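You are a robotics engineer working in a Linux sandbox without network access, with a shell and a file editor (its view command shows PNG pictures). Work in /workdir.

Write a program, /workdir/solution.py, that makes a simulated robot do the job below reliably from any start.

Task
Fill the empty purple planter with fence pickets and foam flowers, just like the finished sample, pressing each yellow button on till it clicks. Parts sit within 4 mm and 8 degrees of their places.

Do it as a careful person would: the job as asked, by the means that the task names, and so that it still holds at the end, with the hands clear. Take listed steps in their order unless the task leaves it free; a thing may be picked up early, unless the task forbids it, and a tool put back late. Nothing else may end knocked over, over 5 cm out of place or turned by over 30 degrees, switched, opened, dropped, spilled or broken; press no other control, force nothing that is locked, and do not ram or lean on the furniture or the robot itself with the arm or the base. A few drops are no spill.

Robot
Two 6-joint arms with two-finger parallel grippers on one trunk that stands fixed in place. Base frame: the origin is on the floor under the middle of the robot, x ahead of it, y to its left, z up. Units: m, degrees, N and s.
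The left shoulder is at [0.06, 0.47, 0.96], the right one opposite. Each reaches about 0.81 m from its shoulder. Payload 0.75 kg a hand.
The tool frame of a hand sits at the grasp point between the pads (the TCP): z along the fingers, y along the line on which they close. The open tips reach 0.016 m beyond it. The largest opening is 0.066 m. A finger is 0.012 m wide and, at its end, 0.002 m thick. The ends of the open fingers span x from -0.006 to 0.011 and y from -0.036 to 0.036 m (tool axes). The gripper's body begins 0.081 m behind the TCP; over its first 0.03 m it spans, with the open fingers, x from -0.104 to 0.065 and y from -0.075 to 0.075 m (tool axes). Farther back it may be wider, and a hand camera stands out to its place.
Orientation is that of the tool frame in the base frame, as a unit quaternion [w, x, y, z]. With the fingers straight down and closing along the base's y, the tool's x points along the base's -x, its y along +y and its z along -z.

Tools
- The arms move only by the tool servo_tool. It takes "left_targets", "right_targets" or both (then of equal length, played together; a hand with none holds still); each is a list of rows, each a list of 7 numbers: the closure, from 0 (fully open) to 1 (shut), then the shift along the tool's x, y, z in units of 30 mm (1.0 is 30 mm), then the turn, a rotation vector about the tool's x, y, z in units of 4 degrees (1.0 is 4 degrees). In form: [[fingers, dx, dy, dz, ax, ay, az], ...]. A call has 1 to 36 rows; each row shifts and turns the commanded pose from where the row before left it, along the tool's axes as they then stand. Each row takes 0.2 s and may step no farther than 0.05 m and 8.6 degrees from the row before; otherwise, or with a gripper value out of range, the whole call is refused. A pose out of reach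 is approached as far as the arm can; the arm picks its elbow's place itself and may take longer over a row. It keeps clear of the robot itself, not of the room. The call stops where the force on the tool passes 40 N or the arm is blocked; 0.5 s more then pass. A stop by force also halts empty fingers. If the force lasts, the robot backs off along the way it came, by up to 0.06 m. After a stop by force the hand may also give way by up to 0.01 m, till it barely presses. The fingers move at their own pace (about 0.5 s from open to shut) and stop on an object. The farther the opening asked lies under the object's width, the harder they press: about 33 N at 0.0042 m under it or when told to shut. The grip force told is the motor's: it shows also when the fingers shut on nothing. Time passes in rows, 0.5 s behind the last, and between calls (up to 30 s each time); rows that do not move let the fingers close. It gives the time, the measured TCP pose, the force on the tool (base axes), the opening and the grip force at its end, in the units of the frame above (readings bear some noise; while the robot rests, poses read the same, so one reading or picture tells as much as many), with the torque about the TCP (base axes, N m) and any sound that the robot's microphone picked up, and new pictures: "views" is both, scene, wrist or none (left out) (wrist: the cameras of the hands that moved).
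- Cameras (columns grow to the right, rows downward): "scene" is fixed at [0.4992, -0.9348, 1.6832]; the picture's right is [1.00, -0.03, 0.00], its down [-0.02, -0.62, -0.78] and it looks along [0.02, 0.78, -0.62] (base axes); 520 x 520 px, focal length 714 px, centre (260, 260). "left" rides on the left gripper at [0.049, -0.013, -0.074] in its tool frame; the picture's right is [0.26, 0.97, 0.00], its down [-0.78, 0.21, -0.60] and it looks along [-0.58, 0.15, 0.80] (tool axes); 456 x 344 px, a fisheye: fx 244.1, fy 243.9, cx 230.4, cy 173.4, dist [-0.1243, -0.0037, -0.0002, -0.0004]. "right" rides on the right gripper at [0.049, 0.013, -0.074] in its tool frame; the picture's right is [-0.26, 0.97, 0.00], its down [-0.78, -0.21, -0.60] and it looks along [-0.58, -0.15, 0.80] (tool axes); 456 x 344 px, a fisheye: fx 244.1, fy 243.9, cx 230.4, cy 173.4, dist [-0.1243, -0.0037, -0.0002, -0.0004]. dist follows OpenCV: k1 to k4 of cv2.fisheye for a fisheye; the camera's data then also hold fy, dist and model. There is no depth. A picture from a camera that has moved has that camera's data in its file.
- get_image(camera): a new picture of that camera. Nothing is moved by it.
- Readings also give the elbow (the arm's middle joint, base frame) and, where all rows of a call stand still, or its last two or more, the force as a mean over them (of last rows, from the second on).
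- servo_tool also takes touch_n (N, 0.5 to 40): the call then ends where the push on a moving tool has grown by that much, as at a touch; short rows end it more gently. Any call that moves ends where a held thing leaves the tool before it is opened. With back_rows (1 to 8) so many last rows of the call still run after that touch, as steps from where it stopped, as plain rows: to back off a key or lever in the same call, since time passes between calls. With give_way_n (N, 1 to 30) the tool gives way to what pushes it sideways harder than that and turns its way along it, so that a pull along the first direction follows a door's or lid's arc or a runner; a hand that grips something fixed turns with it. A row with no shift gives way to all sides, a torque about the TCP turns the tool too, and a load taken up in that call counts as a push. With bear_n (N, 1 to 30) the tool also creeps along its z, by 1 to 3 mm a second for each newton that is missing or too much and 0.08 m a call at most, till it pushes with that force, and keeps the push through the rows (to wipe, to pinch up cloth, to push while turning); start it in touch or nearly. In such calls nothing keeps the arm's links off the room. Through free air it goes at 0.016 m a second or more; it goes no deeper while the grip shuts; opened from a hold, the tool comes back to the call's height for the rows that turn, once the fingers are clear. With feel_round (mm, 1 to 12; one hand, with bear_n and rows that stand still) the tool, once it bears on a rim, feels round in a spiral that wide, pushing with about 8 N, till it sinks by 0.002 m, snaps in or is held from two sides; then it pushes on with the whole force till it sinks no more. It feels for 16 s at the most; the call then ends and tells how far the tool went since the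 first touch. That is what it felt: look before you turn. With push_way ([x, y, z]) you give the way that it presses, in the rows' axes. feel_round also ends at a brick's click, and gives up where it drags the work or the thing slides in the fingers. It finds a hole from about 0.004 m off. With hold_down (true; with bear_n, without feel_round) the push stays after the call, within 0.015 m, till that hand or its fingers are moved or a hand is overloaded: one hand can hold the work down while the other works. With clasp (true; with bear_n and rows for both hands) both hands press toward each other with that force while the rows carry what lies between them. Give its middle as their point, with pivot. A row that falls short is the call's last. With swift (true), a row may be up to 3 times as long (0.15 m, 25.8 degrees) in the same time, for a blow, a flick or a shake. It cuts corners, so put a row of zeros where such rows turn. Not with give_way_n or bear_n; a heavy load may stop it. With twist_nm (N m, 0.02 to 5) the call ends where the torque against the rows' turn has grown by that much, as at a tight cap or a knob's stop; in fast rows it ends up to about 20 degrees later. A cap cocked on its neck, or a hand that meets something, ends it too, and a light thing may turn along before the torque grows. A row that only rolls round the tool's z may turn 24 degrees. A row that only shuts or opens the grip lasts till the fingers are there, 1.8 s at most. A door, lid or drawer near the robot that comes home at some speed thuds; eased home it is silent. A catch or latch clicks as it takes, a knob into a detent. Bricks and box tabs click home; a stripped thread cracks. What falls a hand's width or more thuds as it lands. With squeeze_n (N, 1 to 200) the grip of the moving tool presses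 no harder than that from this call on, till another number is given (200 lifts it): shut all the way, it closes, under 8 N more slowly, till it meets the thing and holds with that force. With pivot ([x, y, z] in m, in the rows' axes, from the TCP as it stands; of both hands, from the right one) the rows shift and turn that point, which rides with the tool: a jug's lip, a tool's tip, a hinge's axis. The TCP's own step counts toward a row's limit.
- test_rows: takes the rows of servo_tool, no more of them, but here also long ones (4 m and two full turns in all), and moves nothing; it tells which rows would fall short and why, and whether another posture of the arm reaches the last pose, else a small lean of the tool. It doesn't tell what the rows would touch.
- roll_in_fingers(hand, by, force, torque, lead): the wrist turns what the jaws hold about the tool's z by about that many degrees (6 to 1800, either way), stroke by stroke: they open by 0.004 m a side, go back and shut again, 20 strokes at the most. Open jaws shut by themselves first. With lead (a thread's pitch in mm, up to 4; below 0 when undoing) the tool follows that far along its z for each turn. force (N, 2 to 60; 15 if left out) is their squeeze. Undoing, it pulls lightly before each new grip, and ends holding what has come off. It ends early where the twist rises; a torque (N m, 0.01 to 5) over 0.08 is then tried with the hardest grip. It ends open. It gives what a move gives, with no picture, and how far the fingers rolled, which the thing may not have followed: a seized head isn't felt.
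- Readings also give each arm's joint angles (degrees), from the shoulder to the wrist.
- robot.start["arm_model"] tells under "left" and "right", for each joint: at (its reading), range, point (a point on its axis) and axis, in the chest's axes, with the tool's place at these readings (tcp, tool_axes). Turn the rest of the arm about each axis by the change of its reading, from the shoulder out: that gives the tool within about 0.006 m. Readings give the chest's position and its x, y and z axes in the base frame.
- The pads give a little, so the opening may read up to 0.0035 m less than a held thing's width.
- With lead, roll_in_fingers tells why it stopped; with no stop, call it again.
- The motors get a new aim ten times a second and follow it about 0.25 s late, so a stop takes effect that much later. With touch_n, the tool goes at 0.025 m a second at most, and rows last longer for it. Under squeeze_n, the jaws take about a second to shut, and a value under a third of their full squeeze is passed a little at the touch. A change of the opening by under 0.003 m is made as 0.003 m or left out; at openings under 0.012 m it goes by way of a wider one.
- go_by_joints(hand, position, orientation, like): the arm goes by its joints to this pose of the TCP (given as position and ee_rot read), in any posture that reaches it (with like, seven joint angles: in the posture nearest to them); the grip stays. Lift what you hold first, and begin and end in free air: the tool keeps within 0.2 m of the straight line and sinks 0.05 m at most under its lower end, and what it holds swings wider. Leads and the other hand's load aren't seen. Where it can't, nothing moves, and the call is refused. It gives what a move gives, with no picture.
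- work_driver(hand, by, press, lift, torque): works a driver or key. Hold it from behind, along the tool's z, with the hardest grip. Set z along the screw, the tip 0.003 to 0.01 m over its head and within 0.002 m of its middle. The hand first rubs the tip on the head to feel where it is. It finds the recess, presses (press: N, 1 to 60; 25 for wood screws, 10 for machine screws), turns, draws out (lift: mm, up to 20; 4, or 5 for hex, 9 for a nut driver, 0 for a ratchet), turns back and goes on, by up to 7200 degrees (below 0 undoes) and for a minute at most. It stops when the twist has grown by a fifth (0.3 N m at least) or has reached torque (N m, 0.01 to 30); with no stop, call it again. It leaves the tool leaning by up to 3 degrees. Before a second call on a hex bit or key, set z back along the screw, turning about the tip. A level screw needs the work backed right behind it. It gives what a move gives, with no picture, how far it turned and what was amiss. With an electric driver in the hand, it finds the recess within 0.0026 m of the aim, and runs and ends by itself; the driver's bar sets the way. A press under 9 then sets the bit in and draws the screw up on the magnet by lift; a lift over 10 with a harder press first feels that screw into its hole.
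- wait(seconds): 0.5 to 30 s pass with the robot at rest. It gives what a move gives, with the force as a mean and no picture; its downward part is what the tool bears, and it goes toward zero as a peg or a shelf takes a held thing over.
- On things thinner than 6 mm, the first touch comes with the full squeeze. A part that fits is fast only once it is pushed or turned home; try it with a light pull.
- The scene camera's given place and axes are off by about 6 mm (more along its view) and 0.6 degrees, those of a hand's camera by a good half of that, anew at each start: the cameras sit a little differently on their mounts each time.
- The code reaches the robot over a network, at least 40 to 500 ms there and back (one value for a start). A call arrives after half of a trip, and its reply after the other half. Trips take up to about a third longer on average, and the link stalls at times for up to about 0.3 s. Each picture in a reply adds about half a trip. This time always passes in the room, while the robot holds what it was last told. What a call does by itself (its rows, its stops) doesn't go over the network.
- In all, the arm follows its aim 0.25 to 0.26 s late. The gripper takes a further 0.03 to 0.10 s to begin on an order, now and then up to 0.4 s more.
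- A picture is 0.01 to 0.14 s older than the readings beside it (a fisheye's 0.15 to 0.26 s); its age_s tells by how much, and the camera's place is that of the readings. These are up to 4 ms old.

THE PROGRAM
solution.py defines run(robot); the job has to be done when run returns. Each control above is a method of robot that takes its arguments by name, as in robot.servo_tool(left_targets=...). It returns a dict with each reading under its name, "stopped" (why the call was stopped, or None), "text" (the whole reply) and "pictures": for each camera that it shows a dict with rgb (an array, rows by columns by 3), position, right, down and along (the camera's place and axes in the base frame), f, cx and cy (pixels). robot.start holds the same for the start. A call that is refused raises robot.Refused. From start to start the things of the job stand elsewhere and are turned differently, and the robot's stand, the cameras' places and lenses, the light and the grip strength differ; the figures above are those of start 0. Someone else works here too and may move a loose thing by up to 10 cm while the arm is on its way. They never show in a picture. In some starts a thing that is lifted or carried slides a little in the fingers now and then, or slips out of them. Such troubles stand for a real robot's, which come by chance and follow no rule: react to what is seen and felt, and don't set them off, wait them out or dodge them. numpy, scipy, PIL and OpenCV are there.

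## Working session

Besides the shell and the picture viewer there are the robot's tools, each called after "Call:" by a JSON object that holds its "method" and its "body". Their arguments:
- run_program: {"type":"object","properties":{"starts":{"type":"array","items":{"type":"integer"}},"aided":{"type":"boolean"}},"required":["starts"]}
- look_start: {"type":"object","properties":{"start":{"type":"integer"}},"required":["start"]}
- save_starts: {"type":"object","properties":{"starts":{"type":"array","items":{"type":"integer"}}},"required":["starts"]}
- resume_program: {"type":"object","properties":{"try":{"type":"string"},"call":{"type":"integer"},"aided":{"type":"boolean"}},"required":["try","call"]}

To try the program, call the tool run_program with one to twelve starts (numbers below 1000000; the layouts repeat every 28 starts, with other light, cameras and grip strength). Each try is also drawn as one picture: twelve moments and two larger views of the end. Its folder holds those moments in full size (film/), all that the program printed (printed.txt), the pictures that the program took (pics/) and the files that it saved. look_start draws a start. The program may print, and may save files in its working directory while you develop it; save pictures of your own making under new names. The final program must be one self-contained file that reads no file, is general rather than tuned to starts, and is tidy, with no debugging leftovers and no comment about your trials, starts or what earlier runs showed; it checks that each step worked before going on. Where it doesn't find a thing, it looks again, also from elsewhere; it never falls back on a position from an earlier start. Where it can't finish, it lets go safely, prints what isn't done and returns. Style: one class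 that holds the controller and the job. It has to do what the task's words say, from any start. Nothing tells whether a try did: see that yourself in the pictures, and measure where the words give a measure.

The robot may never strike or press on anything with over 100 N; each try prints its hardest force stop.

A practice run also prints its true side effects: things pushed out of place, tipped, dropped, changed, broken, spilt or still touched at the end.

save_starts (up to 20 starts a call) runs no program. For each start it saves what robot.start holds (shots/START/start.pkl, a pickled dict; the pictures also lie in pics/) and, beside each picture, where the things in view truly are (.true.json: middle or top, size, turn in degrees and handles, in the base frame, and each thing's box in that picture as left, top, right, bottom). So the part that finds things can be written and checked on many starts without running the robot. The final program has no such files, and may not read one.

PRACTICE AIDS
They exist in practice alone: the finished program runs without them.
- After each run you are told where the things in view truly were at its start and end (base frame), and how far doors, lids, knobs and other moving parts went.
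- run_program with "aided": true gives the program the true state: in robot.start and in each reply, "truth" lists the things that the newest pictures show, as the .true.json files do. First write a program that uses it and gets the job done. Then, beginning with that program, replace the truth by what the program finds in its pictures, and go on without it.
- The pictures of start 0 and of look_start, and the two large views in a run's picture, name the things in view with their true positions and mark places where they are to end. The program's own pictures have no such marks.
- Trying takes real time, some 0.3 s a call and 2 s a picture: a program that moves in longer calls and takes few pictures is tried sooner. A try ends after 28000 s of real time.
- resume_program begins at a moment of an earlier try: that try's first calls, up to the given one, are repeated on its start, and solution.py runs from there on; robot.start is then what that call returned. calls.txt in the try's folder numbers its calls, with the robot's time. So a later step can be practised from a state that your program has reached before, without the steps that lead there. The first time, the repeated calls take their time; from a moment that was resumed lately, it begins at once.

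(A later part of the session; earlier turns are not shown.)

```bash
cd /workdir && sed -n 330,677p src/00_head.py
```

```text
        balls = [(0, 0, 4, 9)]
    balls = np.array(balls, float)
    return np.c_[apply(pose, balls[:, :3]), balls[:, 3]]


def gaps_to_hand(points, opening):
    """About how far points in the tool frame are from the hand."""
    x, y, z = np.moveaxis(points.astype(np.float32), -1, 0)
    back = np.maximum(17.5 - z, 0)
    excess = [abs(x - 3.6 + 0.045 * back) - np.minimum(5.3 + 0.295 * back, 27),
              abs(y) - opening / 2 - np.minimum(1.2 + 0.45 * back, 28), abs(z + 26) - 43.5]
    squares = sum(np.maximum(side, 0) ** 2 for side in excess)
    for low, high in HAND_BOXES:
        excess = [np.maximum(abs(value - middle) - half, 0) for value, middle, half
                  in zip((x, y, z), (low + high) / 2, (high - low) / 2)]
        squares = np.minimum(squares, sum(side ** 2 for side in excess))
    return np.sqrt(squares)


def hand_points(opening):
    """Points on the lower side of the hand, in the tool frame."""
    fingers = [(x, side * (opening / 2 + 1.2 + 0.45 * back), 17.3 - back) for back in (0, 8, 17, 27, 38)
               for x in (9 + 0.25 * back, -1.5 - 0.34 * back) for side in (-1, 1)]
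    return np.vstack([fingers, HAND_CORNERS, [(x, y, -70) for x in (-22, 22) for y in (-38, 38)]])


def gaps_to_rack(points, kind, pose):
    local = apply(invert(pose), points)
    excess = np.concatenate([abs(local[..., :2]) - np.array(RACKS[kind].size[:2]) / 2, local[..., 2:]], -1)
    return np.linalg.norm(np.maximum(excess, 0), axis=-1) + np.minimum(excess.max(-1), 0)


def crowding(gaps):
    return 6 * (np.maximum(12 - gaps, 0) / 10) ** 2 + 20 * np.maximum(2 - gaps, 0)


def posture_cost(joints):
    """How awkward a posture is: a stretched elbow reads forces badly, a straight wrist turns over."""
    angles = np.moveaxis(joints / DEG, -1, 0)
    cost = (4 * (np.maximum(50 - angles[2], 0) / 18) ** 2 + 3 * (np.maximum(angles[1] - 59, 0) / 7) ** 2
            + 1.5 * (np.maximum(38 - angles[4], 0) / 15) ** 2 + 0.5 * (angles[3] / 90) ** 2 + 0.6 * (angles[5] / 150) ** 4)
    return np.where(np.all((joints > JOINT_LOW) & (joints < JOINT_HIGH), -1), cost, np.inf)


def within_reach(hand, pose, pivot):
    """The tool pose, leant toward the shoulder about a point as far as it takes to reach it."""
    axis = unit(np.cross(pivot - SHOULDERS[hand], UP))
    poses = turned(pose, np.arange(0, 60, 0.5)[:, None] * DEG * axis, pivot)
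    joints = joints_for(hand, poses)
    return poses[np.argmax((joints[:, 2] > JOINT_LOW[2]) & (joints[:, 1] < JOINT_HIGH[1]))]


# ---------------------------------------------------------------- pictures

def pixels_of(view, points):
    """The pixels of points given in the camera's frame."""
    radius = np.maximum(np.hypot(points[..., 0], points[..., 1]), 1e-9)
    angle = np.arctan2(radius, points[..., 2])
    if view.dist is None:
        reach = np.tan(np.minimum(angle, 1.4))
    else:
        reach = np.where(angle < 1.4, angle * np.polyval([*view.dist[::-1], 1], angle ** 2), 3)
    return view.centre + view.focal * points[..., :2] * (reach / radius)[..., None]


def project(view, points):
    return pixels_of(view, (points - view.pose[:3, 3]) @ view.pose[:3, :3])


def on_plane(view, pixels, height):
    """Where the rays through these pixels meet a level plane."""
    offsets = (np.asarray(pixels, float) - view.centre) / view.focal
    reach = np.linalg.norm(offsets, axis=-1)
    if view.dist is None:
        angle = np.arctan(reach)
    else:
        table = np.linspace(0, 1.45, 300)
        angle = np.interp(reach, table * np.polyval([*view.dist[::-1], 1], table ** 2), table)
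    rays = np.concatenate([unit(offsets) * np.sin(angle)[..., None], np.cos(angle)[..., None]], -1)
    rays = rays @ view.pose[:3, :3].T
    return view.pose[:3, 3] + rays * ((height - view.pose[2, 3]) / np.minimum(rays[..., 2:], -1e-3))


def in_picture(view, pixels, border=4):
    size = np.array(view.rgb.shape[1::-1])
    inside = np.all((pixels >= border) & (pixels < size - 1 - border), -1)
    if view.dist is not None:
        inside &= np.linalg.norm(pixels - view.centre, axis=-1) < 222 - border
    return inside


def sample(image, pixels):
    """Interpolated picture values at an array of pixels."""
    flat = pixels.reshape(-1, 2).astype(np.float32)
    padded = np.resize(flat, (-(-len(flat) // 1000) * 1000, 2)).reshape(-1, 1000, 2)
    values = cv2.remap(image, padded, None, cv2.INTER_LINEAR, borderMode=cv2.BORDER_REPLICATE)
    return values.reshape(-1, *image.shape[2:])[:len(flat)].reshape(pixels.shape[:-1] + image.shape[2:])


def likeness(rgb, colour):
    """How well colours (0 to 255) belong to a class, from 0 to 1."""
    hsv = cv2.cvtColor(rgb.reshape(-1, 1, 3).astype(np.float32) / 255, cv2.COLOR_RGB2HSV).reshape(rgb.shape)
    hues, saturations, values = COLOURS[colour]
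    middle = np.mean(hues)
    hue = (hsv[..., 0] - middle + 180) % 360 - 180 + middle
    score = 1
    for value, (low, high), soft in ((hue, hues, 8), (hsv[..., 1], saturations, 0.08), (hsv[..., 2], values, 0.08)):
        if high - low < 360:
            score = score * np.clip(0.5 + np.minimum(value - low, high - value) / soft, 0, 1)
    return (score * (1 - likeness(rgb, "lavender")) if colour == "white" else score).astype(np.float32)


def colour_map(view, colour):
    if colour not in view.maps:
        view.maps[colour] = likeness(cv2.GaussianBlur(view.rgb, (0, 0), 0.6), colour)
    return view.maps[colour]


def walk(view, corners, spacing):
    """Points about evenly spaced in the picture along a closed outline, with their directions."""
    steps = np.roll(corners, -1, 0) - corners
    pixels = project(view, corners)
    lengths = np.minimum(np.linalg.norm(np.roll(pixels, -1, 0) - pixels, axis=1), 500) + 1e-6
    ends = np.cumsum(lengths)
    count = max(int(ends[-1] / spacing), 6)
    marks = (np.arange(count) + 0.5) * ends[-1] / count
    side = np.searchsorted(ends, marks)
    share = 1 - (ends[side] - marks) / lengths[side]
    return corners[side] + share[:, None] * steps[side], unit(steps[side])


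def silhouettes(view, pieces):
    """The outlines of convex pieces as the camera sees them, clockwise in the picture."""
    outlines = []
    for corners in pieces:
        rays = unit(corners - view.pose[:3, 3])
        ahead = unit(rays.mean(0))
        right = unit(np.cross(ahead, (0.31, 0.83, 0.47)))
        flat = rays @ np.c_[right, np.cross(ahead, right)] / np.maximum(rays @ ahead, 0.05)[:, None]
        outlines.append(corners[cv2.convexHull(flat.astype(np.float32), returnPoints=False)[:, 0]])
    return outlines


def covered(view, outline, points, margin):
    """Which points are seen within a convex outline that is widened by an angle."""
    rays = outline - view.pose[:3, 3]
    inward = unit(np.cross(rays, np.roll(rays, -1, 0)))
    return np.all(unit(points - view.pose[:3, 3]) @ inward.T > -margin, 1)


def finger_pieces(opening):
    corners = np.vstack([FINGER_TIP, FINGER_FAR, FINGER_NEAR, FINGER_ROOT]) + (0, opening / 2, 0)
    return [corners, corners * (1, -1, 1)]


def finger_edges(opening):
    """Points and directions along those edges of the fingers that the hand's camera sees sharply."""
    points, directions = [], []
    for side in (-1, 1):
        near_tip, far_tip, far, near = finger_pieces(opening)[0][:4] * (1, side, 1)
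        for start, end, count in ((near_tip, far_tip, 4), (far_tip, far, 12), (near, near_tip, 10)):
            points.append(start + np.linspace(0.15, 0.85, count)[:, None] * (end - start))
            directions.append(np.tile(-side * unit(end - start), (count, 1)))
    return np.vstack(points), np.vstack(directions)


def at_foot(view, pose, points, directions):
    """Which points of a stick's outline lie across the end of its foot."""
    pixels, normals = edge_normals(view, points, directions)
    outward = unit(project(view, points - pose[:3, 2]) - pixels)
    return (apply(invert(pose), points)[:, 2] < 0.1) & (np.sum(outward * normals, 1) > 0.7)


def edge_points(view, kind, pose, sunk=0, spacing=3.0):
    """Points and directions along a thing's edges; its own colour lies to their right.

    A stick may be sunk into a rack by some millimetres, a blossom between the fingers that squash it."""
    if kind == "fingers":
        points, directions = finger_edges(view.opening)
        return apply(pose, points), directions @ pose[:3, :3].T
    pieces = [piece[piece[:, 2] == 0] if kind in RACKS else piece for piece in pieces_of(kind, sunk)]
    outlines = [] if kind in BLOSSOMS else silhouettes(view, [apply(pose, piece) for piece in pieces])
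    scale = (1 - sunk / BLOSSOM_WIDTH * (kind in BLOSSOMS), 1, 1)
    found = [walk(view, apply(pose, marking * scale), spacing) for marking in markings_of(kind)]
    for outline in outlines:
        points, directions = walk(view, outline, spacing / 3)
        free = np.arange(len(points)) % 3 == 0
        if kind in STICKS and not sunk:  # the short end of the foot tells much
            free |= at_foot(view, pose, points, directions)
        for other in outlines:
            if other is not outline:
                free &= ~covered(view, other, points, 0.003)
        if sunk:  # the rim of a hole is no edge of the stick in it
            free &= apply(invert(pose), points)[:, 2] > sunk + 0.5
        if kind in RACKS:  # the two edges of a narrow side face can't be told apart
            pixels, normals = edge_normals(view, points, directions)
            side = np.sum((project(view, points - RACKS[kind].size[2] * UP) - pixels) * normals, 1)
            free &= (side < 0.5) | (side > 8)
        found.append((points[free], directions[free]))
    return [np.vstack(column) for column in zip(*found)]


def edge_normals(view, points, directions):
    """The pixels of edge points and the outward normals there."""
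    pixels = project(view, points)
    along = unit(project(view, points + 0.1 * directions) - pixels)
    return pixels, along[:, ::-1] * (1, -1)


def find_edges(view, pixels, normals, kind, reach, faded):
    """The offsets along the normals at which the colour ends, and whether such an edge was seen.

    At the faded points a thing may look grey, as it mirrors what it stands on."""
    offsets = np.arange(-reach - 3, reach + 3.01, 0.5)
    line = pixels[:, None] + offsets[:, None] * normals[:, None]
    across = normals[:, None, ::-1] * (0.8, -0.8)
    profile = sum(sample(view.rgb, line + side * across) for side in (-1, 0, 1)) / 3
    slope = np.linalg.norm(gaussian_filter1d(profile, 1.4, axis=1, order=1, mode="nearest"), axis=2)
    gain = np.clip(175 / (profile.max((1, 2), keepdims=True) + 1), 1, 2 if kind in PARTS else 1)  # for shadows
    own, brightness = likeness(profile * gain, colour_of(kind)), profile.sum(2) + 1
    own = np.maximum(own, faded[:, None] * likeness(profile, "dull")) if faded.any() else own
    inside, outside = np.maximum(own[:, :-12], own[:, 3:-9]), np.minimum(own[:, 12:], own[:, 9:-3])
    if kind in RACKS or kind in BLOSSOMS:  # a top ends at its darker side faces as well
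        outside = outside * np.minimum(brightness[:, 10:-2] / brightness[:, 2:-10], 1) ** 4
    before, here, after = slope[:, 5:-7], slope[:, 6:-6], slope[:, 7:-5]
    score = np.sqrt(here) * inside * (1 - 0.7 * outside) * (here >= before) * (here >= after) * (here > 2.5)
    best = np.argmax(score * np.exp(-0.5 * (offsets[6:-6] / (1.2 * reach)) ** 2), 1)
    before, here, after, score = (value[np.arange(len(best)), best] for value in (before, here, after, score))
    fine = 0.25 * (before - after) / np.minimum(before - 2 * here + after, -1e-6)
    return offsets[6:-6][best] + np.clip(fine, -0.25, 0.25), score > 0.7


def colour_of(kind):
    return "dark" if kind == "fingers" else RACKS[kind].colour if kind in RACKS else PARTS[kind][1]


def hidden(view, points, screens):
    """Which points lie behind one of the screens, which are the outlines of other things."""
    found = np.zeros(len(points), bool)
    distances = np.linalg.norm(points - view.pose[:3, 3], axis=1)
    for outline in screens:
        behind = distances > np.linalg.norm(outline - view.pose[:3, 3], axis=1).min()
        behind &= points[:, 2] < outline[:, 2].max() - 0.5
        if behind.any():
            found |= behind & covered(view, outline, points, 2 / view.focal[0])
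    return found


def best_shift(view, kind, pose, shifts, screens=(), sunk=0):
    """Shifts a thing so that its edges lie best on its colour's borders.

    The score is the mean contrast there; the weight grows with the length of the edges in view."""
    points, directions = edge_points(view, kind, pose, sunk, spacing=4.0)
    every = 1 + len(points) // 150
    points, directions = points[::every], directions[::every]
    if not len(points):
        return Record(pose=pose, score=0.0, weight=0)
    _, normals = edge_normals(view, points, directions)
    pixels = project(view, points + shifts[:, None])
    image, reach = colour_map(view, colour_of(kind)), 2.0 if view.camera in HANDS else 1.4
    contrast = sample(image, pixels - reach * normals) - sample(image, pixels + reach * normals)
    counted = in_picture(view, pixels) & ~hidden(view, points, screens)
    scores = np.sum(contrast * counted, 1) / (0.8 * counted.sum(1) + 0.2 * len(points))
    best = np.argmax(scores - 1e-3 * np.linalg.norm(shifts, axis=1))
    return Record(pose=shifted(pose, shifts[best]), score=scores[best], weight=every * counted[best].sum())


@lru_cache(50)
def grid(*spans, step):
    """Shifts that fill a box with these half widths."""
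    return np.array(list(product(*[np.arange(-(span // step), span // step + 1) * step for span in spans])), float)


def fit_edges(view, kind, pose, prior, screens=(), sunk=0, reaches=(5, 3, 2), expected=None):
    """Lays a thing's edges on those in the picture; prior is the covariance of the expected pose."""
    expected = pose if expected is None else expected
    stiffness = np.linalg.inv(prior)
    result = Record(pose=pose, information=np.zeros((6, 6)), count=0, share=0.0, foot=0.0)
    for reach in reaches:
        points, directions = edge_points(view, kind, pose, sunk, 1.5 if kind == "pin" else 3.0)
        pixels, normals = edge_normals(view, points, directions)
        free = in_picture(view, pixels) & ~hidden(view, points, screens)
        free &= np.maximum(*sample(view.rgb, pixels + 3 * normals * [[[1]], [[-1]]]).max(2)) > 32  # not in the dark
        if free.sum() < 6:
            break
        local, pixels, normals = apply(invert(pose), points[free]), pixels[free], normals[free]
        foot = at_foot(view, pose, points[free], directions[free])
        offsets, seen = find_edges(view, pixels, normals, kind, reach, (local[:, 2] < sunk + 18) & (kind in STEMS))
        targets = pixels + offsets[:, None] * normals
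        for scale in (reach, reach * 0.6, reach * 0.45):
            points = apply(pose, local)
            pixels = project(view, points)
            errors = np.sum((targets - pixels) * normals, 1)
            slopes = np.sum((project(view, points + 0.01 * np.eye(3)[:, None]) - pixels) * normals, 2).T / 0.01
            jacobian = np.c_[slopes, np.cross(points - pose[:3, 3], slopes)]
            weighted = jacobian.T * seen / (1 + (errors / scale) ** 2) ** 2 / 0.7 ** 2
            information = weighted @ jacobian
            step = np.linalg.solve(information + stiffness, weighted @ errors - stiffness @ twist_between(expected, pose))
            pose = nudged(pose, step)
        matched = seen & (abs(errors) < 1.0)
        result = Record(pose=pose, information=information, count=len(local), share=matched.mean(),
                        foot=matched[foot].sum() / max(foot.sum(), 3))
        result.dbg = (targets, seen, matched, errors)  #DBG
    return result


def plan_view(views, screens, colour, height):
    """Points that cover the work area at a height, and how much of a colour the views show there."""
    x, y = np.meshgrid(np.arange(*WORK_AREA[0], MAP_STEP), np.arange(*WORK_AREA[1], MAP_STEP), indexing="ij")
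    points = np.c_[x.ravel(), y.ravel(), np.full(x.size, height)]
    total, weights = np.zeros(x.size, np.float32), np.zeros(x.size, np.float32)
    for view, outlines in zip(views, screens):
        pixels, blocked = project(view, points), np.zeros(view.rgb.shape[:2], np.float32)
        for outline in outlines:
            cv2.fillPoly(blocked, [np.int32(project(view, walk(view, outline, 4)[0]))], 1)
        rays = view.pose[:3, 3] - points
        distances = np.linalg.norm(rays, axis=1)
        weight = np.minimum(view.focal[0] / distances * (np.maximum(rays[:, 2], 0) / distances) ** 1.5, 1) ** 2
        weight *= in_picture(view, pixels) * (1 - sample(blocked, pixels))
        total += weight * sample(colour_map(view, colour), pixels)
        weights += weight
    return points, (total / (weights + 0.005)).reshape(x.shape)


def sightings(views, screens, kind, least):
    """Yields x, y, yaw and score of patches that have a thing's colour and outline, the best first."""
    if kind in RACKS:
        length, width, height = RACKS[kind].size
        core, margin, strictness = (length / 2 - 8, width / 2 - 8, 5), 11, 0.7
    elif kind in STICKS:
        height, radius = 4, 7 if kind in PICKETS else 3
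        core, margin, strictness = (PARTS[kind][0] / 2 - radius - 3, 0, radius), 6.5, 1.5
    else:
        height, core, margin, strictness = 7, (0, 0, 17 if kind in BLOSSOMS else 6), 9, 1.5
    points, image = plan_view(views, screens, colour_of(kind), TABLE + height)
    half = (np.hypot(*core[:2]) + core[2] + margin + 8) // MAP_STEP
    offsets = np.meshgrid(*[np.arange(-half, half + 1) * MAP_STEP] * 2, indexing="ij")
    yaws, responses = np.arange(0, np.pi, 6 * DEG if core[0] else np.pi), []
    for yaw in yaws:
        along, across = abs(np.tensordot(about(2, -yaw)[:2, :2], offsets, 1))
        distance = np.hypot(np.maximum(along - core[0], 0), np.maximum(across - core[1], 0)) - core[2]
        inside, around = distance <= 0, (distance > margin) & (distance < margin + 6)
        responses.append(cv2.filter2D(image, -1, np.float32(inside / inside.sum() - strictness * around / around.sum())))
    scores, yaws = np.max(responses, 0).ravel(), yaws[np.argmax(responses, 0)].ravel()
    while scores.max() > least:
        best = np.argmax(scores)
        yield *points[best, :2], yaws[best], scores[best]
        scores[np.linalg.norm(points - points[best], axis=1) < max(16, 0.8 * core[0] + 1.5 * core[2])] = -1
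```

```bash
cd /workdir && sed -n 1,205p src/10_class.py
```

```text
class Setback(Exception):
    """A step didn't work; the job goes on from what is seen then."""


class PlanterJob:
    """The controller and the job."""

    # Where the estimated quantities sit in the state vector.
    OFFSETS = {"left": slice(0, 6), "right": slice(6, 12)}
    PLAY = {"left": slice(12, 18), "right": slice(18, 24)}
    MOUNT = {"left": slice(24, 30), "right": slice(30, 36), "scene": slice(36, 42)}
    PLACE = {"planter": slice(42, 45), "holder": slice(45, 48), "sample": slice(48, 51)}
    PLAY_SPREAD = np.array([0.04, 0.06, 0.06, 0.12, 0.12, 0.12]) * DEG

    def __init__(self, robot):
        self.robot = robot
        self.state = np.zeros(51)
        self.cov = np.diag(np.r_[np.full(12, 2 * DEG), self.PLAY_SPREAD, self.PLAY_SPREAD,
                                 [4.0] * 3, [0.35 * DEG] * 3, [4.0] * 3, [0.35 * DEG] * 3,
                                 [8.0] * 3, [0.7 * DEG] * 3, [60, 60, 1] * 3] ** 2)
        self.racks, self.arms, self.parts, self.goals, self.ghosts = {}, {}, [], [], []
        self.gains = {camera: np.ones(3, np.float32) for camera in self.MOUNT}
        self.area, self.clicks = None, 0
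        self.log = []  #DBG
        self.clock = 0  #DBG
        for hand in HANDS:
            pose = self.read_pose(robot.start, hand)
            mount = invert(pose) @ self.given_pose(robot.start["pictures"][hand])
            self.arms[hand] = Record(joints=None, command=pose, mount=mount, closure=0.0, held=None, grasp=None, sighted=False,
                                     bias=np.zeros(6), middle=np.zeros(6), sense=np.zeros(6), parked=False, adrift=False)
        self.absorb_readings(robot.start)

    def say(self, *words):  #DBG
        with open("dbg.txt", "a") as out:  #DBG
            print("%.0f" % self.clock, *[np.round(w, 2) if isinstance(w, (np.ndarray, float)) else w for w in words], file=out)  #DBG

    # ------------------------------------------------------------ readings

    @staticmethod
    def read_pose(reply, hand):
        rotation = Rotation.from_quat(np.roll(reply[hand + "_ee_rot"], -1)).as_matrix()
        return frame(rotation, np.array(reply[hand + "_position"]) * 1000)

    @staticmethod
    def given_pose(picture):
        left, _, right = np.linalg.svd(np.array([picture["right"], picture["down"], picture["along"]], float).T)
        return frame(left @ right, np.array(picture["position"]) * 1000)

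    def absorb_readings(self, reply):
        """Takes over a reply's readings; the play of a joint that has moved is unknown again."""
        self.clock = reply["t"]  #DBG
        for hand, arm in self.arms.items():
            joints = np.delete(reply[hand + "_joint angles"], 2) * DEG * JOINT_SIGNS[hand]
            pose = tool_pose(hand, joints)
            weights = np.r_[[10.0] * 3, [1e3] * 3]
            system = np.vstack([arm_jacobian(hand, joints, pose[:3, 3]) * weights[:, None], np.eye(6) * 2e3])
            misfit = np.r_[twist_between(pose, self.read_pose(reply, hand)) * weights, np.zeros(6)]
            joints = joints + np.linalg.lstsq(system, misfit, rcond=None)[0]
            if arm.joints is not None:
                play, kept = self.PLAY[hand], np.exp(-abs(joints - arm.joints) / (3 * DEG))
                self.state[play] *= kept
                self.cov[play] *= kept[:, None]
                self.cov[:, play] *= kept
                self.cov[play, play] += np.diag((1 - kept ** 2) * self.PLAY_SPREAD ** 2)
            arm.joints, arm.opening = joints, reply[hand + "_opening"] * 1000
            arm.force = np.array(reply.get(hand + "_mean force", reply[hand + "_force"]))

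    def joint_errors(self, hand):
        return self.state[self.OFFSETS[hand]] + self.state[self.PLAY[hand]]

    def true_joints(self, hand):
        return self.arms[hand].joints + self.joint_errors(hand)

    def tool(self, hand):
        return tool_pose(hand, self.true_joints(hand))

    def pose_of(self, thing):
        """A rack's or part's pose in the base frame; a part rides with its hand, rack or stem."""
        if thing.kind in RACKS:
            x, y, yaw = self.state[thing.place]
            return flat_pose(x, y, TABLE + RACKS[thing.kind].size[2], yaw)
        return self.carrier_pose(thing.carrier) @ thing.pose

    def carrier_pose(self, carrier):
        return np.eye(4) if carrier is None else self.tool(carrier) if carrier in HANDS else self.pose_of(carrier)

    def set_pose(self, part, pose, carrier):
        part.carrier, part.pose = carrier, invert(self.carrier_pose(carrier)) @ pose

    # ------------------------------------------------------------ calibration

    def make_view(self, camera, picture):
        view = Record(camera=camera, rgb=picture["rgb"] * self.gains[camera], maps={}, tracked={},
                      gains=self.gains[camera], given=self.given_pose(picture),
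                      focal=np.array([picture["f"], picture.get("fy", picture["f"])]),
                      centre=np.array([picture["cx"], picture["cy"]]),
                      dist=picture["dist"] if picture.get("model") == "fisheye" else None)
        if camera in HANDS:
            view.joints, view.opening = self.arms[camera].joints, self.arms[camera].opening
        self.place_camera(view)
        return view

    def place_camera(self, view):
        correction = self.state[self.MOUNT[view.camera]]
        if view.camera in HANDS:
            view.tool = tool_pose(view.camera, view.joints + self.joint_errors(view.camera))
            view.pose = view.tool @ nudged(self.arms[view.camera].mount, correction)
            view.fingers = silhouettes(view, [apply(view.tool, piece) for piece in finger_pieces(view.opening)])
        else:
            view.tool, view.pose, view.fingers = np.eye(4), nudged(view.given, correction), []

    def balance(self, view):
        """Takes the colour cast out of a camera's pictures, judging by the planter's top."""
        pixels = project(view, apply(self.pose_of(self.racks["planter"]), grid(80, 28, 0, step=4)))
        colours = sample(view.rgb, pixels)
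        colours = colours[in_picture(view, pixels) & (likeness(colours, "lavender") > 0.5) & (colours.max(1) < 250)]
        if len(colours) > 60:
            change = np.median(colours[:, 0] / colours[:, 2] / PLANTER_WARMTH) ** np.float32([-0.4, 0, 0.4])
            view.gains = self.gains[view.camera] = view.gains * change
            view.rgb, view.maps = view.rgb * change, {}

    def sensitivity(self, view, rack):
        """A rack's pose (or with None the fingers') and how it seems to move with the state."""
        pose = view.tool if rack is None else self.pose_of(rack)
        axes, lever = view.tool[:3, :3], pose[:3, 3] - view.pose[:3, 3]
        jacobian = np.zeros((6, len(self.state)))
        jacobian[:, self.MOUNT[view.camera]] = -np.block([[axes, np.cross(axes.T, lever).T], [0 * axes, axes]])
        if rack is not None:
            jacobian[:, rack.place] = np.eye(6)[:, [0, 1, 5]]
            if view.camera in HANDS:
                joints = view.joints + self.joint_errors(view.camera)
                moves = -arm_jacobian(view.camera, joints, pose[:3, 3])
                jacobian[:, self.OFFSETS[view.camera]] = jacobian[:, self.PLAY[view.camera]] = moves
        return pose, jacobian

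    def learn(self, view, rack, fit, prior):
        """An iterated Kalman update by a fitted pose; False if that contradicts what is known."""
        seen, axes, before = invert(view.pose) @ fit.pose, view.pose[:3, :3], self.state.copy()
        noise = np.linalg.inv(fit.information + np.linalg.inv(prior) / 4) + spread(0.15, 0.08)
        distance = np.linalg.norm(seen[:3, 3])
        noise[:3, :3] += np.outer(axes @ seen[:3, 3], axes @ seen[:3, 3]) * (0.0015 + 6e-6 * distance) ** 2
        for _ in range(4):
            pose, jacobian = self.sensitivity(view, rack)
            surprise = twist_between(pose, view.pose @ seen) + jacobian @ (self.state - before)
            inverse = np.linalg.inv(jacobian @ self.cov @ jacobian.T + noise)
            gain = self.cov @ jacobian.T @ inverse
            self.state = before + gain @ surprise
            self.place_camera(view)
        fit.chi, fit.surprise = surprise @ inverse @ surprise, surprise  #DBG
        if surprise @ inverse @ surprise > 45:
            self.state = before
            self.place_camera(view)
            return False
        self.cov -= gain @ jacobian @ self.cov
        self.cov = (self.cov + self.cov.T) / 2
        return True

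    def loosen(self, rack, shift, turn):
        """Allows for a rack having moved by about that many millimetres and degrees."""
        self.cov[rack.place, rack.place] += np.diag([shift, shift, turn * DEG]) ** 2

    def expectation(self, view, rack):
        """A rack's expected pose and a generous covariance for fitting it."""
        pose, jacobian = self.sensitivity(view, rack)
        return pose, 4 * jacobian @ self.cov @ jacobian.T + spread(2, 1)

    def calibrate_mount(self, view):
        """Finds where a hand's camera truly sits from the fingers in its picture."""
        pose, prior = self.expectation(view, None)
        start = best_shift(view, "fingers", pose, grid(9, 9, 9, step=1) @ pose[:3, :3].T).pose
        fit = fit_edges(view, "fingers", start, prior, expected=pose)
        return fit.share > 0.6 and self.learn(view, None, fit, prior)

    def screens(self, view, *left_out, racks=False):
        """The outlines of the things that may hide something else in a view."""
        things = [part for part in self.parts if part.pose is not None] + racks * list(self.racks.values())
        pieces = []
        for thing in things:
            if not any(thing is other for other in left_out):
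                pose = self.pose_of(thing)
                pieces += [apply(pose, piece) for piece in pieces_of(thing.kind, getattr(thing, "sunk", 0))]
        pieces = [piece for piece in pieces if in_picture(view, project(view, piece), -30).any()]
        return silhouettes(view, pieces) + view.fingers

    def track(self, view, rack):
        """Refines the calibration and a rack's place; None if the view shows too little of the rack."""
        pose, prior = self.expectation(view, rack)
        corners = apply(pose, pieces_of(rack.kind)[0])
        ray = pose[:3, 3] - view.pose[:3, 3]
        if in_picture(view, project(view, corners)).mean() < 0.2 or -unit(ray)[2] < 0.38:
            return None
        if np.trace(prior[:3, :3]) > 22 ** 2:
            return False
        fit = fit_edges(view, rack.kind, pose, prior, self.screens(view), reaches=(7, 4, 3, 2))
        self.last_fit = fit  #DBG
        if fit.count < 40:
            return None
        if fit.share < (0.7 if self.goals or rack.name == "planter" else 0.58):  # unknown things hide edges
            return False
        if self.learn(view, rack, fit, prior):
            return True
        self.loosen(rack, 4, 2)
        return self.learn(view, rack, fit, prior)
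```

```bash
cd /workdir && cat src/30_see.py src/40_plan.py
```

```text
    # ------------------------------------------------------------ seeing

    def picture(self, camera, needed=None):
        """A new view from a camera at rest, calibrated on the racks that it shows."""
        reply = self.robot.get_image(camera=camera)
        self.log.append(dict(self.log[-1] if self.log else self.robot.start, **reply))  #DBG
        view = self.make_view(camera, reply["pictures"][camera])
        self.register(view, needed)
        self.log[-1].update(view_pose=view.pose, camera=camera, state=self.state.copy(), racks=[(r.kind, self.pose_of(r), 0) for r in self.racks.values()], parts=[(p.kind, self.pose_of(p), p.sunk) for p in self.parts if p.pose is not None], fits=[])  #DBG
        return view

    def register(self, view, needed=None):
        """Tracks the racks in a view; one that is needed or in plain sight is searched if it has gone."""
        self.place_camera(view)
        if "planter" in self.racks:
            self.balance(view)
        for name, rack in sorted(self.racks.items(), key=lambda item: (item[0] != "planter", item[1] is not needed)):
            if name in view.tracked:
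                continue
            self.last_fit = None  #DBG
            found = self.track(view, rack)
            if self.last_fit is not None:  #DBG
                self.say("  track", len(self.log) - 1, view.camera, name, found, self.last_fit.share, self.last_fit.count, getattr(self.last_fit, "chi", ""), getattr(self.last_fit, "surprise", np.zeros(6)) * np.r_[1, 1, 1, [1 / DEG] * 3])  #DBG
            middle = project(view, self.pose_of(rack)[:3, 3])
            if found is False and (rack is needed or in_picture(view, middle, 30)):
                found = self.refind(view, rack)
            view.tracked[name] = found

    def look_at(self, hand, point, turn=0.0, needed=None, height=235):
        """A view of a point from well above, with the hand turned that many degrees off the arm's line."""
        heading = np.arctan2(*(point - SHOULDERS[hand])[1::-1]) + turn * DEG
        rotation = tool_rotation(heading, 0)
        pose = frame(rotation, (*(point + 25 * rotation[:, 0])[:2], TABLE + height))
        self.travel(hand, self.ascent(hand, within_reach(hand, pose, point))[-1])
        return self.picture(hand, needed)

    def discover(self, name, views, searched):
        """Adds a rack from the best fit in the searched views and tracks it in all views."""
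        if name in self.racks:
            return
        rack = Record(name=name, kind="holder" if name == "holder" else "planter", place=self.PLACE[name])
        found = []
        for view in searched:
            self.place_camera(view)
            for fit in self.rack_candidates(view, rack):
                if fit.share > (0.85 if name == "planter" else 0.45 if name == "sample" else 0.55):
                    if name != "sample" or self.blooms(view, fit.pose):
                        found.append((fit, view))
        found.sort(key=lambda pair: (pair[1].camera not in HANDS, -(pair[0].share - 0.4) * np.sqrt(pair[0].count)))
        self.say("discover", name, *["%s %.2f/%d (%d,%d,%d,%d)" % (v.camera, f.share, f.count, *f.pose[:3, 3], yaw_of(f.pose) / DEG) for f, v in found[:5]])  #DBG
        for fit, view in found[:3]:
            if self.adopt(view, rack, fit):
                self.racks[name], view.tracked[name] = rack, True
                for other in views[::-1]:
                    self.register(other)
                return

    @staticmethod
    def blooms(view, pose):
        """Whether a planter at that pose has flowers."""
        shape = RACKS["planter"]
        heads = [(x, shape.hole_y, length - shape.hole_depth - 7) for x in HOLE_X for length, _ in STEMS.values()]
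        pixels = project(view, apply(pose, np.array(heads)[:, None] + ring(14, 0)))
        shares = [sample(colour_map(view, colour), pixels).mean(1).max() for _, colour in BLOSSOMS.values()]
        return np.median(shares) > 0.35

    def evidence(self, views, kind, pose, sunk=0):
        """How much of the outline of a part at about that pose these views bear out."""
        total = 0.0
        for view in views:
            found = best_shift(view, kind, pose, grid(3, 3, 0, step=1.5), view.fingers, sunk)
            total += (found.score - 0.25) * found.weight
        return total

    def add_part(self, kind, spot, sample=False):
        part = Record(kind=kind, carrier=spot.carrier, x=spot.x, pose=spot.pose, sunk=spot.sunk, sample=sample,
                      failures=[], searches=0, last_seen=None)
        self.parts.append(part)
        return part

    def read_sticks(self, views, rack):
        """The kinds and spots of the pickets and stems that stand in a rack, from left to right."""
        found, sticks = {}, []
        for kinds, row, leans in ((2 * list(PICKETS), SLOT_X, (0, -4, 4)), (list(STEMS), HOLE_X, (0,))):
            for kind, x, lean in product(set(kinds), row, leans):
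                spot = self.station(rack, x)
                spot.pose = turned(spot.pose, np.array([lean * DEG, 0, 0]), spot.pose[:3, 3] + spot.sunk / 2 * UP)
                score = self.evidence(views, kind, self.spot_pose(spot), spot.sunk)
                if score > found.get((kind, x), (-np.inf,))[0]:
                    found[kind, x] = score, spot
            order = max(permutations(kinds), key=lambda order: sum(found[key][0] for key in zip(order, row)))
            sticks += [(kind, found[kind, x][1]) for kind, x in zip(order, row)]
        self.say("sticks", rack.name, *["%s%d:%d" % (k[0] + k.split()[1][0], x, v[0]) for (k, x), v in found.items()])  #DBG
        return sticks

    def read_sample(self, views):
        """Sets the goals after the sample."""
        sample = self.racks["sample"]
        flowers = {}
        for x, stem, blossom in product(HOLE_X, STEMS, BLOSSOMS):
            pose = self.spot_pose(self.station(sample, x)) @ flat_pose(0, 0, PARTS[stem][0] - PIN, 0)
            flowers[x, stem, blossom] = pose, self.evidence(views, blossom, pose)
        stems, blossoms = max(product(permutations(STEMS), permutations(BLOSSOMS)),
                              key=lambda pair: sum(flowers[key][1] for key in zip(HOLE_X, *pair)))
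        self.goals = [self.goal(kind, spot.x) for kind, spot in self.read_sticks(views, sample) if kind in PICKETS]
        for x, stem, blossom in zip(HOLE_X, stems, blossoms):
            yaw = max(np.arange(-30, 30, 5) * DEG,
                      key=lambda yaw: self.evidence(views, blossom, flowers[x, stem, blossom][0] @ frame(about(2, yaw))))
            self.say("flower", x, stem, blossom, flowers[x, stem, blossom][1], yaw / DEG, sorted(int(v[1]) for k, v in flowers.items() if k[0] == x)[-2])  #DBG
            self.goals.append(self.goal(stem, x))
            self.goals.append(self.goal(blossom, x, stem, yaw, self.goals[-1]))
            self.goals.append(self.goal("button", x, stem, 0, self.goals[-1]))
        for goal in self.goals:
            self.add_part(goal.kind, Record(**{**vars(goal), "carrier": sample}), sample=True)

    def find_on_table(self, views, kind, count, least=0.3):
        """Spots at which parts of a kind lie that are not yet accounted for, the likeliest first."""
        for view in views:
            self.place_camera(view)
        screens = [self.screens(view, racks=True) for view in views]
        spots = []
        for x, y, yaw, score in sightings(views, screens, kind, least):
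            self.say("table", kind, x, y, score)  #DBG
            outside = 0 if self.area is None else -cv2.pointPolygonTest(self.area, (x, y), True)
            way = min(np.linalg.norm(shoulder[:2] - (x, y)) for shoulder in SHOULDERS.values())
            if score < least + np.clip(outside - 20, 0, 55) / 110 or way > 725:  # the clutter beyond may look alike
                continue
            if any(ghost == kind and np.linalg.norm(place - (x, y)) < 14 for ghost, place in self.ghosts):
                continue
            yaws = np.arange(0, 60, 10) * DEG if kind in BLOSSOMS else (yaw, yaw + np.pi) if kind in STICKS else (0,)
            pose = max((lying_pose(kind, x, y, yaw) for yaw in yaws), key=lambda pose: self.evidence(views, kind, pose))
            spots.append(Record(carrier=None, x=None, pose=pose, sunk=0))
            if len(spots) == count:
                break
        return spots

    def tour(self, views, shift=0):
        """Adds views of the whole work area from both hands and from the fixed camera."""
        stops = {"right": ((-160, 0), (60, 20), (-40, -35)), "left": ((80, 0), (130, 40), (330, 0), (450, -30))}
        for hand in ("right", "left"):
            for y, turn in stops[hand]:
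                views.append(self.look_at(hand, np.array([400.0 + shift, y + shift, TABLE + 30]), turn + shift))
                self.calibrate_mount(views[-1])
                self.discover("planter", views, views[-1:])
        self.travel("left", PARKING["left"])
        views.append(self.picture("scene"))
        return views

    def find_rack(self, hand, rack):
        """Looks for a rack that has gone out of sight, from ever farther places."""
        middle = self.pose_of(rack)[:3, 3]
        for shift, turn in (((0, 0), 0), ((0, 0), 45), ((-60, 70), 0), ((-60, -70), 0), ((70, 0), -30)):
            if self.look_at(hand, middle + (*shift, 0), turn, rack, 265).tracked[rack.name]:
                return
        self.travel(hand, PARKING[hand])
        if not self.picture("scene", rack).tracked[rack.name]:
            raise Setback("the %s can't be seen" % rack.name)

    def search(self, part):
        """Looks for a lost part around where it was last seen, and then everywhere."""
        if part.searches == 0 and part.last_seen is not None:
            point, hand = part.last_seen * (1, 1, 0) + TABLE * UP, HANDS[int(part.last_seen[1] < 0)]
            views = [self.look_at(hand, point + (x, y, 0), turn) for x, y, turn in ((0, 40, 35), (0, -40, -35), (-60, 0, 0))]
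        else:
            views = self.tour([], (0, 35, -35)[part.searches % 3])
            self.ghosts = self.ghosts if part.searches < 2 else []
        part.searches += 1
        spots = self.find_on_table(views, part.kind, 3)
        spots += [goal for goal in self.goals if goal.kind == part.kind and goal.part is None
                  and (goal.below.part if goal.below else self.is_free(goal))]
        spots += [spot for spot in self.relay_spots(part.kind) if spot.carrier is not None and self.is_free(spot)]
        best = 0
        for spot in spots:
            trial = Record(**{**vars(spot), "kind": part.kind})
            score = sum(self.locate(view, trial) or 0 for view in views)
            way = 0 if part.last_seen is None else np.linalg.norm((self.pose_of(trial)[:3, 3] - part.last_seen)[:2])
            self.say("search", part.kind, self.pose_of(trial)[:3, 3], score, way)  #DBG
            if score > 9 and score * np.exp(-way / 250) > best:
                best, found, pose = score * np.exp(-way / 250), spot, self.pose_of(trial)
        if best:
            self.book(part, found, pose)
            part.searches = 0
            if part.kind == "button" and found.carrier is not None:  # it has only fallen onto the pin
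                found.part = None

    def survey(self):
        """Finds the racks, what stands in them and what lies on the table."""
        for hand in HANDS:
            self.calibrate_mount(self.make_view(hand, self.robot.start["pictures"][hand]))
        for shift in (0, 35, -35):
            views = self.tour([], shift)
            for name in self.PLACE if "planter" in self.racks else ():
                self.discover(name, views, views)
            if len(self.racks) == 3:
                break
        else:
            raise Setback("the planter, the sample or the holder can't be found")
        for rack in (self.racks["sample"], self.racks["holder"]):
            middle = self.pose_of(rack)[:3, 3]
            views += [self.look_at(HANDS[int(middle[1] < 0)], middle, turn, rack) for turn in (25, -15)]
        for view in views:
            self.place_camera(view)
        self.read_sample(views)
        for kind, spot in self.read_sticks(views, self.racks["holder"]):
            self.add_part(kind, spot)
        for kind, count in [(blossom, 1) for blossom in BLOSSOMS] + [("button", 3)]:
            spots = self.find_on_table(views, kind, count)
            for spot in spots + [Record(carrier=None, x=None, pose=None, sunk=0)] * (count - len(spots)):
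                self.add_part(kind, spot)
        places = [self.pose_of(part)[:2, 3] for part in self.parts if part.pose is not None]
        self.area = cv2.convexHull(np.float32(places))

    # ------------------------------------------------------------ planning

    @staticmethod
    def station(rack, x):
        """The spot that a stick takes in a rack's hole or slot."""
        shape = RACKS[rack.kind]
        y, depth = (shape.hole_y, shape.hole_depth) if x in HOLE_X else (shape.slot_y, shape.slot_depth)
        return Record(carrier=rack, x=x, pose=frame(origin=(x, y, -depth)), sunk=depth)

    def goal(self, kind, x, stem=None, yaw=0.0, below=None):
        """The spot that a part takes in the finished planter, on top of the goal below it."""
        spot = self.station(self.racks["planter"], x)
        spot.kind, spot.below, spot.part, spot.tries = kind, below, None, 0
        if stem:
            height = PARTS[stem][0] - PIN + (PARTS[below.kind][0] if kind == "button" else 0)
            spot.pose, spot.sunk = spot.pose @ flat_pose(0, 0, height, yaw), 0
        return spot

    def spot_pose(self, spot):
        return self.carrier_pose(spot.carrier) @ spot.pose

    def relay_spots(self, kind):
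        """Where a part could be set down for the other hand or for another grasp."""
        row = SLOT_X if kind in PICKETS else HOLE_X if kind in STEMS else ()
        spots = [self.station(self.racks[name], x) for name in ("holder", "planter") for x in row]
        yaws = np.arange(8) * np.pi / 4 if kind in STICKS else [0]
        for x, y in self.free_patches(PARTS[kind][0] / 2 + 10 if kind in STICKS else 38):
            spots += [Record(carrier=None, x=None, pose=lying_pose(kind, x, y, yaw), sunk=0) for yaw in yaws]
        return spots

    def is_free(self, spot):
        return spot.carrier is None or not any(part.carrier is spot.carrier and part.x == spot.x for part in self.parts)

    def free_patches(self, radius):
        """Points on the table, among the things of the job, with nothing known within that radius."""
        points = grid(200, 400, 0, step=10) + (400, 50, TABLE)
        margins = np.array([cv2.pointPolygonTest(self.area, point, True) for point in points[:, :2].tolist()]) + 25
        for rack in self.racks.values():
            margins = np.minimum(margins, gaps_to_rack(points, rack.kind, self.pose_of(rack)))
        for part in self.parts:
            if part.carrier is None and part.pose is not None:
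                balls = bulk_of(part.kind, part.pose)
                margins = np.minimum(margins, np.min(np.linalg.norm(points[:, None] - balls[:, :3], axis=2) - balls[:, 3], 1))
        patches = []
        for index in np.argsort(abs(points[:, 1]) + 0.5 * abs(points[:, 0] - 320) - np.minimum(margins, radius + 30)):
            if margins[index] > radius and all(np.linalg.norm(points[index, :2] - other) > 60 for other in patches):
                patches.append(points[index, :2])
        return patches[:5]

    def obstacles(self):
        """All parts where they are and all goals as if filled; each is a list of balls."""
        things = [part for part in self.parts if part.pose is not None and part.carrier not in HANDS]
        things += [goal for goal in self.goals if goal.part is None]
        return Record(things=things, balls=[bulk_of(thing.kind, self.spot_pose(thing)) for thing in things])

    def rate_spot(self, kind, spot, obstacles, grasps, placing, spare_reach=3):
        """What each hand, grasp and spin of the part cost at a spot, and their gaps to the obstacles."""
        pose = self.spot_pose(spot)
        tools = pose @ spins_of(kind)[None] @ np.array([option.pose for option in grasps])[:, None]
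        cost = []
        for hand in HANDS:
            outward = unit((pose[:3, 3] - SHOULDERS[hand]) * (1, 1, 0))
            upright, leaning = (np.maximum(*[posture_cost(joints_for(hand, shifted(tools, reach * outward + lift * UP)))
                                             for lift in (0, (spot.sunk or PIN) + 8)])
                                for reach in (spare_reach, spare_reach - 10))
            cost.append(np.minimum(upright, leaning + 14))
        cost = np.array(cost)
        if placing and spot.sunk:  # the hand's camera has to see the stick's foot
            feet = np.array([invert(option.pose)[:3, 3] for option in grasps])
            cost[:, feet[:, 0] - 49 > 0.06 * (feet[:, 2] + 74)] = np.inf
        which = np.nonzero(np.isfinite(cost).any(0))
        tools, openings = tools[which], np.array([option.opening for option in grasps])[which[0]]
        points = np.array([apply(tool, hand_points(opening)) for tool, opening in zip(tools, openings)])
        points = points.reshape(len(tools), len(hand_points(0)), 3)
        fixed = np.where(points[:, :4, 2].min(1) < TABLE - 2.5, -np.inf, points[:, 8:, 2].min(1) - TABLE)
        for rack in self.racks.values():
            fixed = np.minimum(fixed, gaps_to_rack(points, rack.kind, self.pose_of(rack)).min(1))
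        # The far side of the desk is cluttered and the robot's own frame is on the near side.
        ahead = np.where(points[..., 2] < SAFE_HEIGHT, points[..., 0], pose[0, 3])
        beyond = np.maximum(ahead.max(1) - max(490, pose[0, 3] + 25), 0) + 2 * np.maximum(215 - ahead.min(1), 0)
        cost[:, which[0], which[1]] += 2 * (beyond / 25) ** 2
        gaps = np.full((len(tools), len(obstacles.things)), np.inf)
        for column, (thing, balls) in enumerate(zip(obstacles.things, obstacles.balls)):
            same_flower = spot.x is not None and self.rack_of(thing) is self.rack_of(spot) and thing.x == spot.x
            near = np.linalg.norm(balls[:, :2] - pose[:2, 3], axis=1).min() < 260
            if near and len(tools) and thing is not spot and not same_flower:
                distances = gaps_to_hand(apply(invert(tools), balls[:, :3]), openings[:, None])
                gaps[:, column] = np.min(distances - balls[:, 3], 1)
        return Record(cost=cost + np.array([option.cost for option in grasps])[:, None], which=which, gaps=gaps, fixed=fixed)

    @staticmethod
    def spot_costs(rating, present, least_gap=-1.5):
        """The costs by hand, grasp and spin while those obstacles are present."""
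        cost = rating.cost.copy()
        gaps = np.minimum(rating.gaps[:, present].min(1, initial=np.inf), rating.fixed)
        cost[:, rating.which[0], rating.which[1]] += np.where(gaps < least_gap, np.inf, crowding(gaps))
        return cost

    def route(self, part, goal, present, search):
        """The cheapest way to a goal, by way of relay spots if need be: its cost and its first move."""
        def costs(spot, placing):
            key = (id(spot), part.kind, placing and bool(spot.sunk))
            if key not in search.ratings:
                search.ratings[key] = self.rate_spot(part.kind, spot, search.obstacles, grasps_of(part.kind), placing)
            return self.spot_costs(search.ratings[key], present)

        def taken(spot):
            return spot.x is not None and any(thing.carrier is spot.carrier and thing.x == spot.x and thing.kind in STICKS
                                              for thing, here in zip(search.obstacles.things, present) if here)

        if part.kind in STICKS and taken(goal):
            return np.inf, None
        spots = [part, goal]
        for extra in ("stations", "table"):
            picks = np.array([costs(spot, False) for spot in spots])
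            for side, option in part.failures:
                picks[:, side, option] += 3
            places = np.array([costs(spot, True) for spot in spots[1:]])
            moves = picks.min(3)[:, None] + places.min(3)[None]
            risks = [10 if spot.sunk or part.kind not in STICKS else 22 for spot in spots[1:]]
            legs = moves.min((2, 3)) + risks
            onward = np.r_[0, np.full(len(spots) - 2, np.inf)]
            for _ in range(3):
                onward = np.minimum(onward, (legs[1:] + onward).min(1))
            first = np.argmin(legs[0] + onward)
            total = legs[0, first] + onward[first]
            if total < 24 + 26 * (len(spots) > 2) or len(spots) > 2 and extra == "table":
                break
            if part.kind not in search.relays:
                search.relays[part.kind] = self.relay_spots(part.kind)
            spots = spots[:2] + [spot for spot in search.relays[part.kind] if not taken(spot)]
        side, option = np.unravel_index(np.argmin(moves[0, first]), moves.shape[2:])
        turn = np.argmin(picks[0, side, option])
        return total, Record(part=part, goal=goal, spot=spots[1 + first], hand=HANDS[side], grasp=grasps_of(part.kind)[option],
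                             spin=spins_of(part.kind)[turn], choice=(side, option), cost=total)

    def plan(self):
        """Orders the open goals so that the hands have room, pickets first if possible; a list of moves."""
        obstacles = self.obstacles()
        search = Record(obstacles=obstacles, ratings={}, relays={})
        column = {id(thing): index for index, thing in enumerate(obstacles.things)}
        spare = [part for part in self.spare_parts() if id(part) in column]
        goals = [goal for goal in self.goals if goal.part is None and goal.tries < 8]
        beam = [(0.0, np.array([not hasattr(thing, "below") for thing in obstacles.things]), [])]
        while True:
            longer = {}
            for cost, present, moves in beam:
                ready = [goal for goal in goals if not present[column[id(goal)]]
                         and (goal.below is None or goal.below.part or present[column[id(goal.below)]])]
                fence_open = any(goal.kind in PICKETS for goal in ready)
                for goal, part in product(ready, spare):
                    if part.kind != goal.kind or not present[column[id(part)]]:
                        continue
                    after = present.copy()
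                    after[column[id(part)]] = False
                    step, move = self.route(part, goal, after, search)
                    after[column[id(goal)]] = True
                    total = cost + step + 4 * (fence_open and goal.kind not in PICKETS)
                    if total < longer.get(after.tobytes(), (np.inf,))[0]:
                        longer[after.tobytes()] = (total, after, moves + [move])
            if not longer:
                return min(beam, key=lambda entry: entry[0])[2]
            # Keep the cheapest way to each set of filled goals.
            filled = [column[id(goal)] for goal in goals]
            best = {entry[1][filled].tobytes(): entry for entry in sorted(longer.values(), key=lambda entry: -entry[0])}
            beam = list(best.values())

    def spare_parts(self):
        return [part for part in self.parts if not part.sample and not any(goal.part is part for goal in self.goals)]
```

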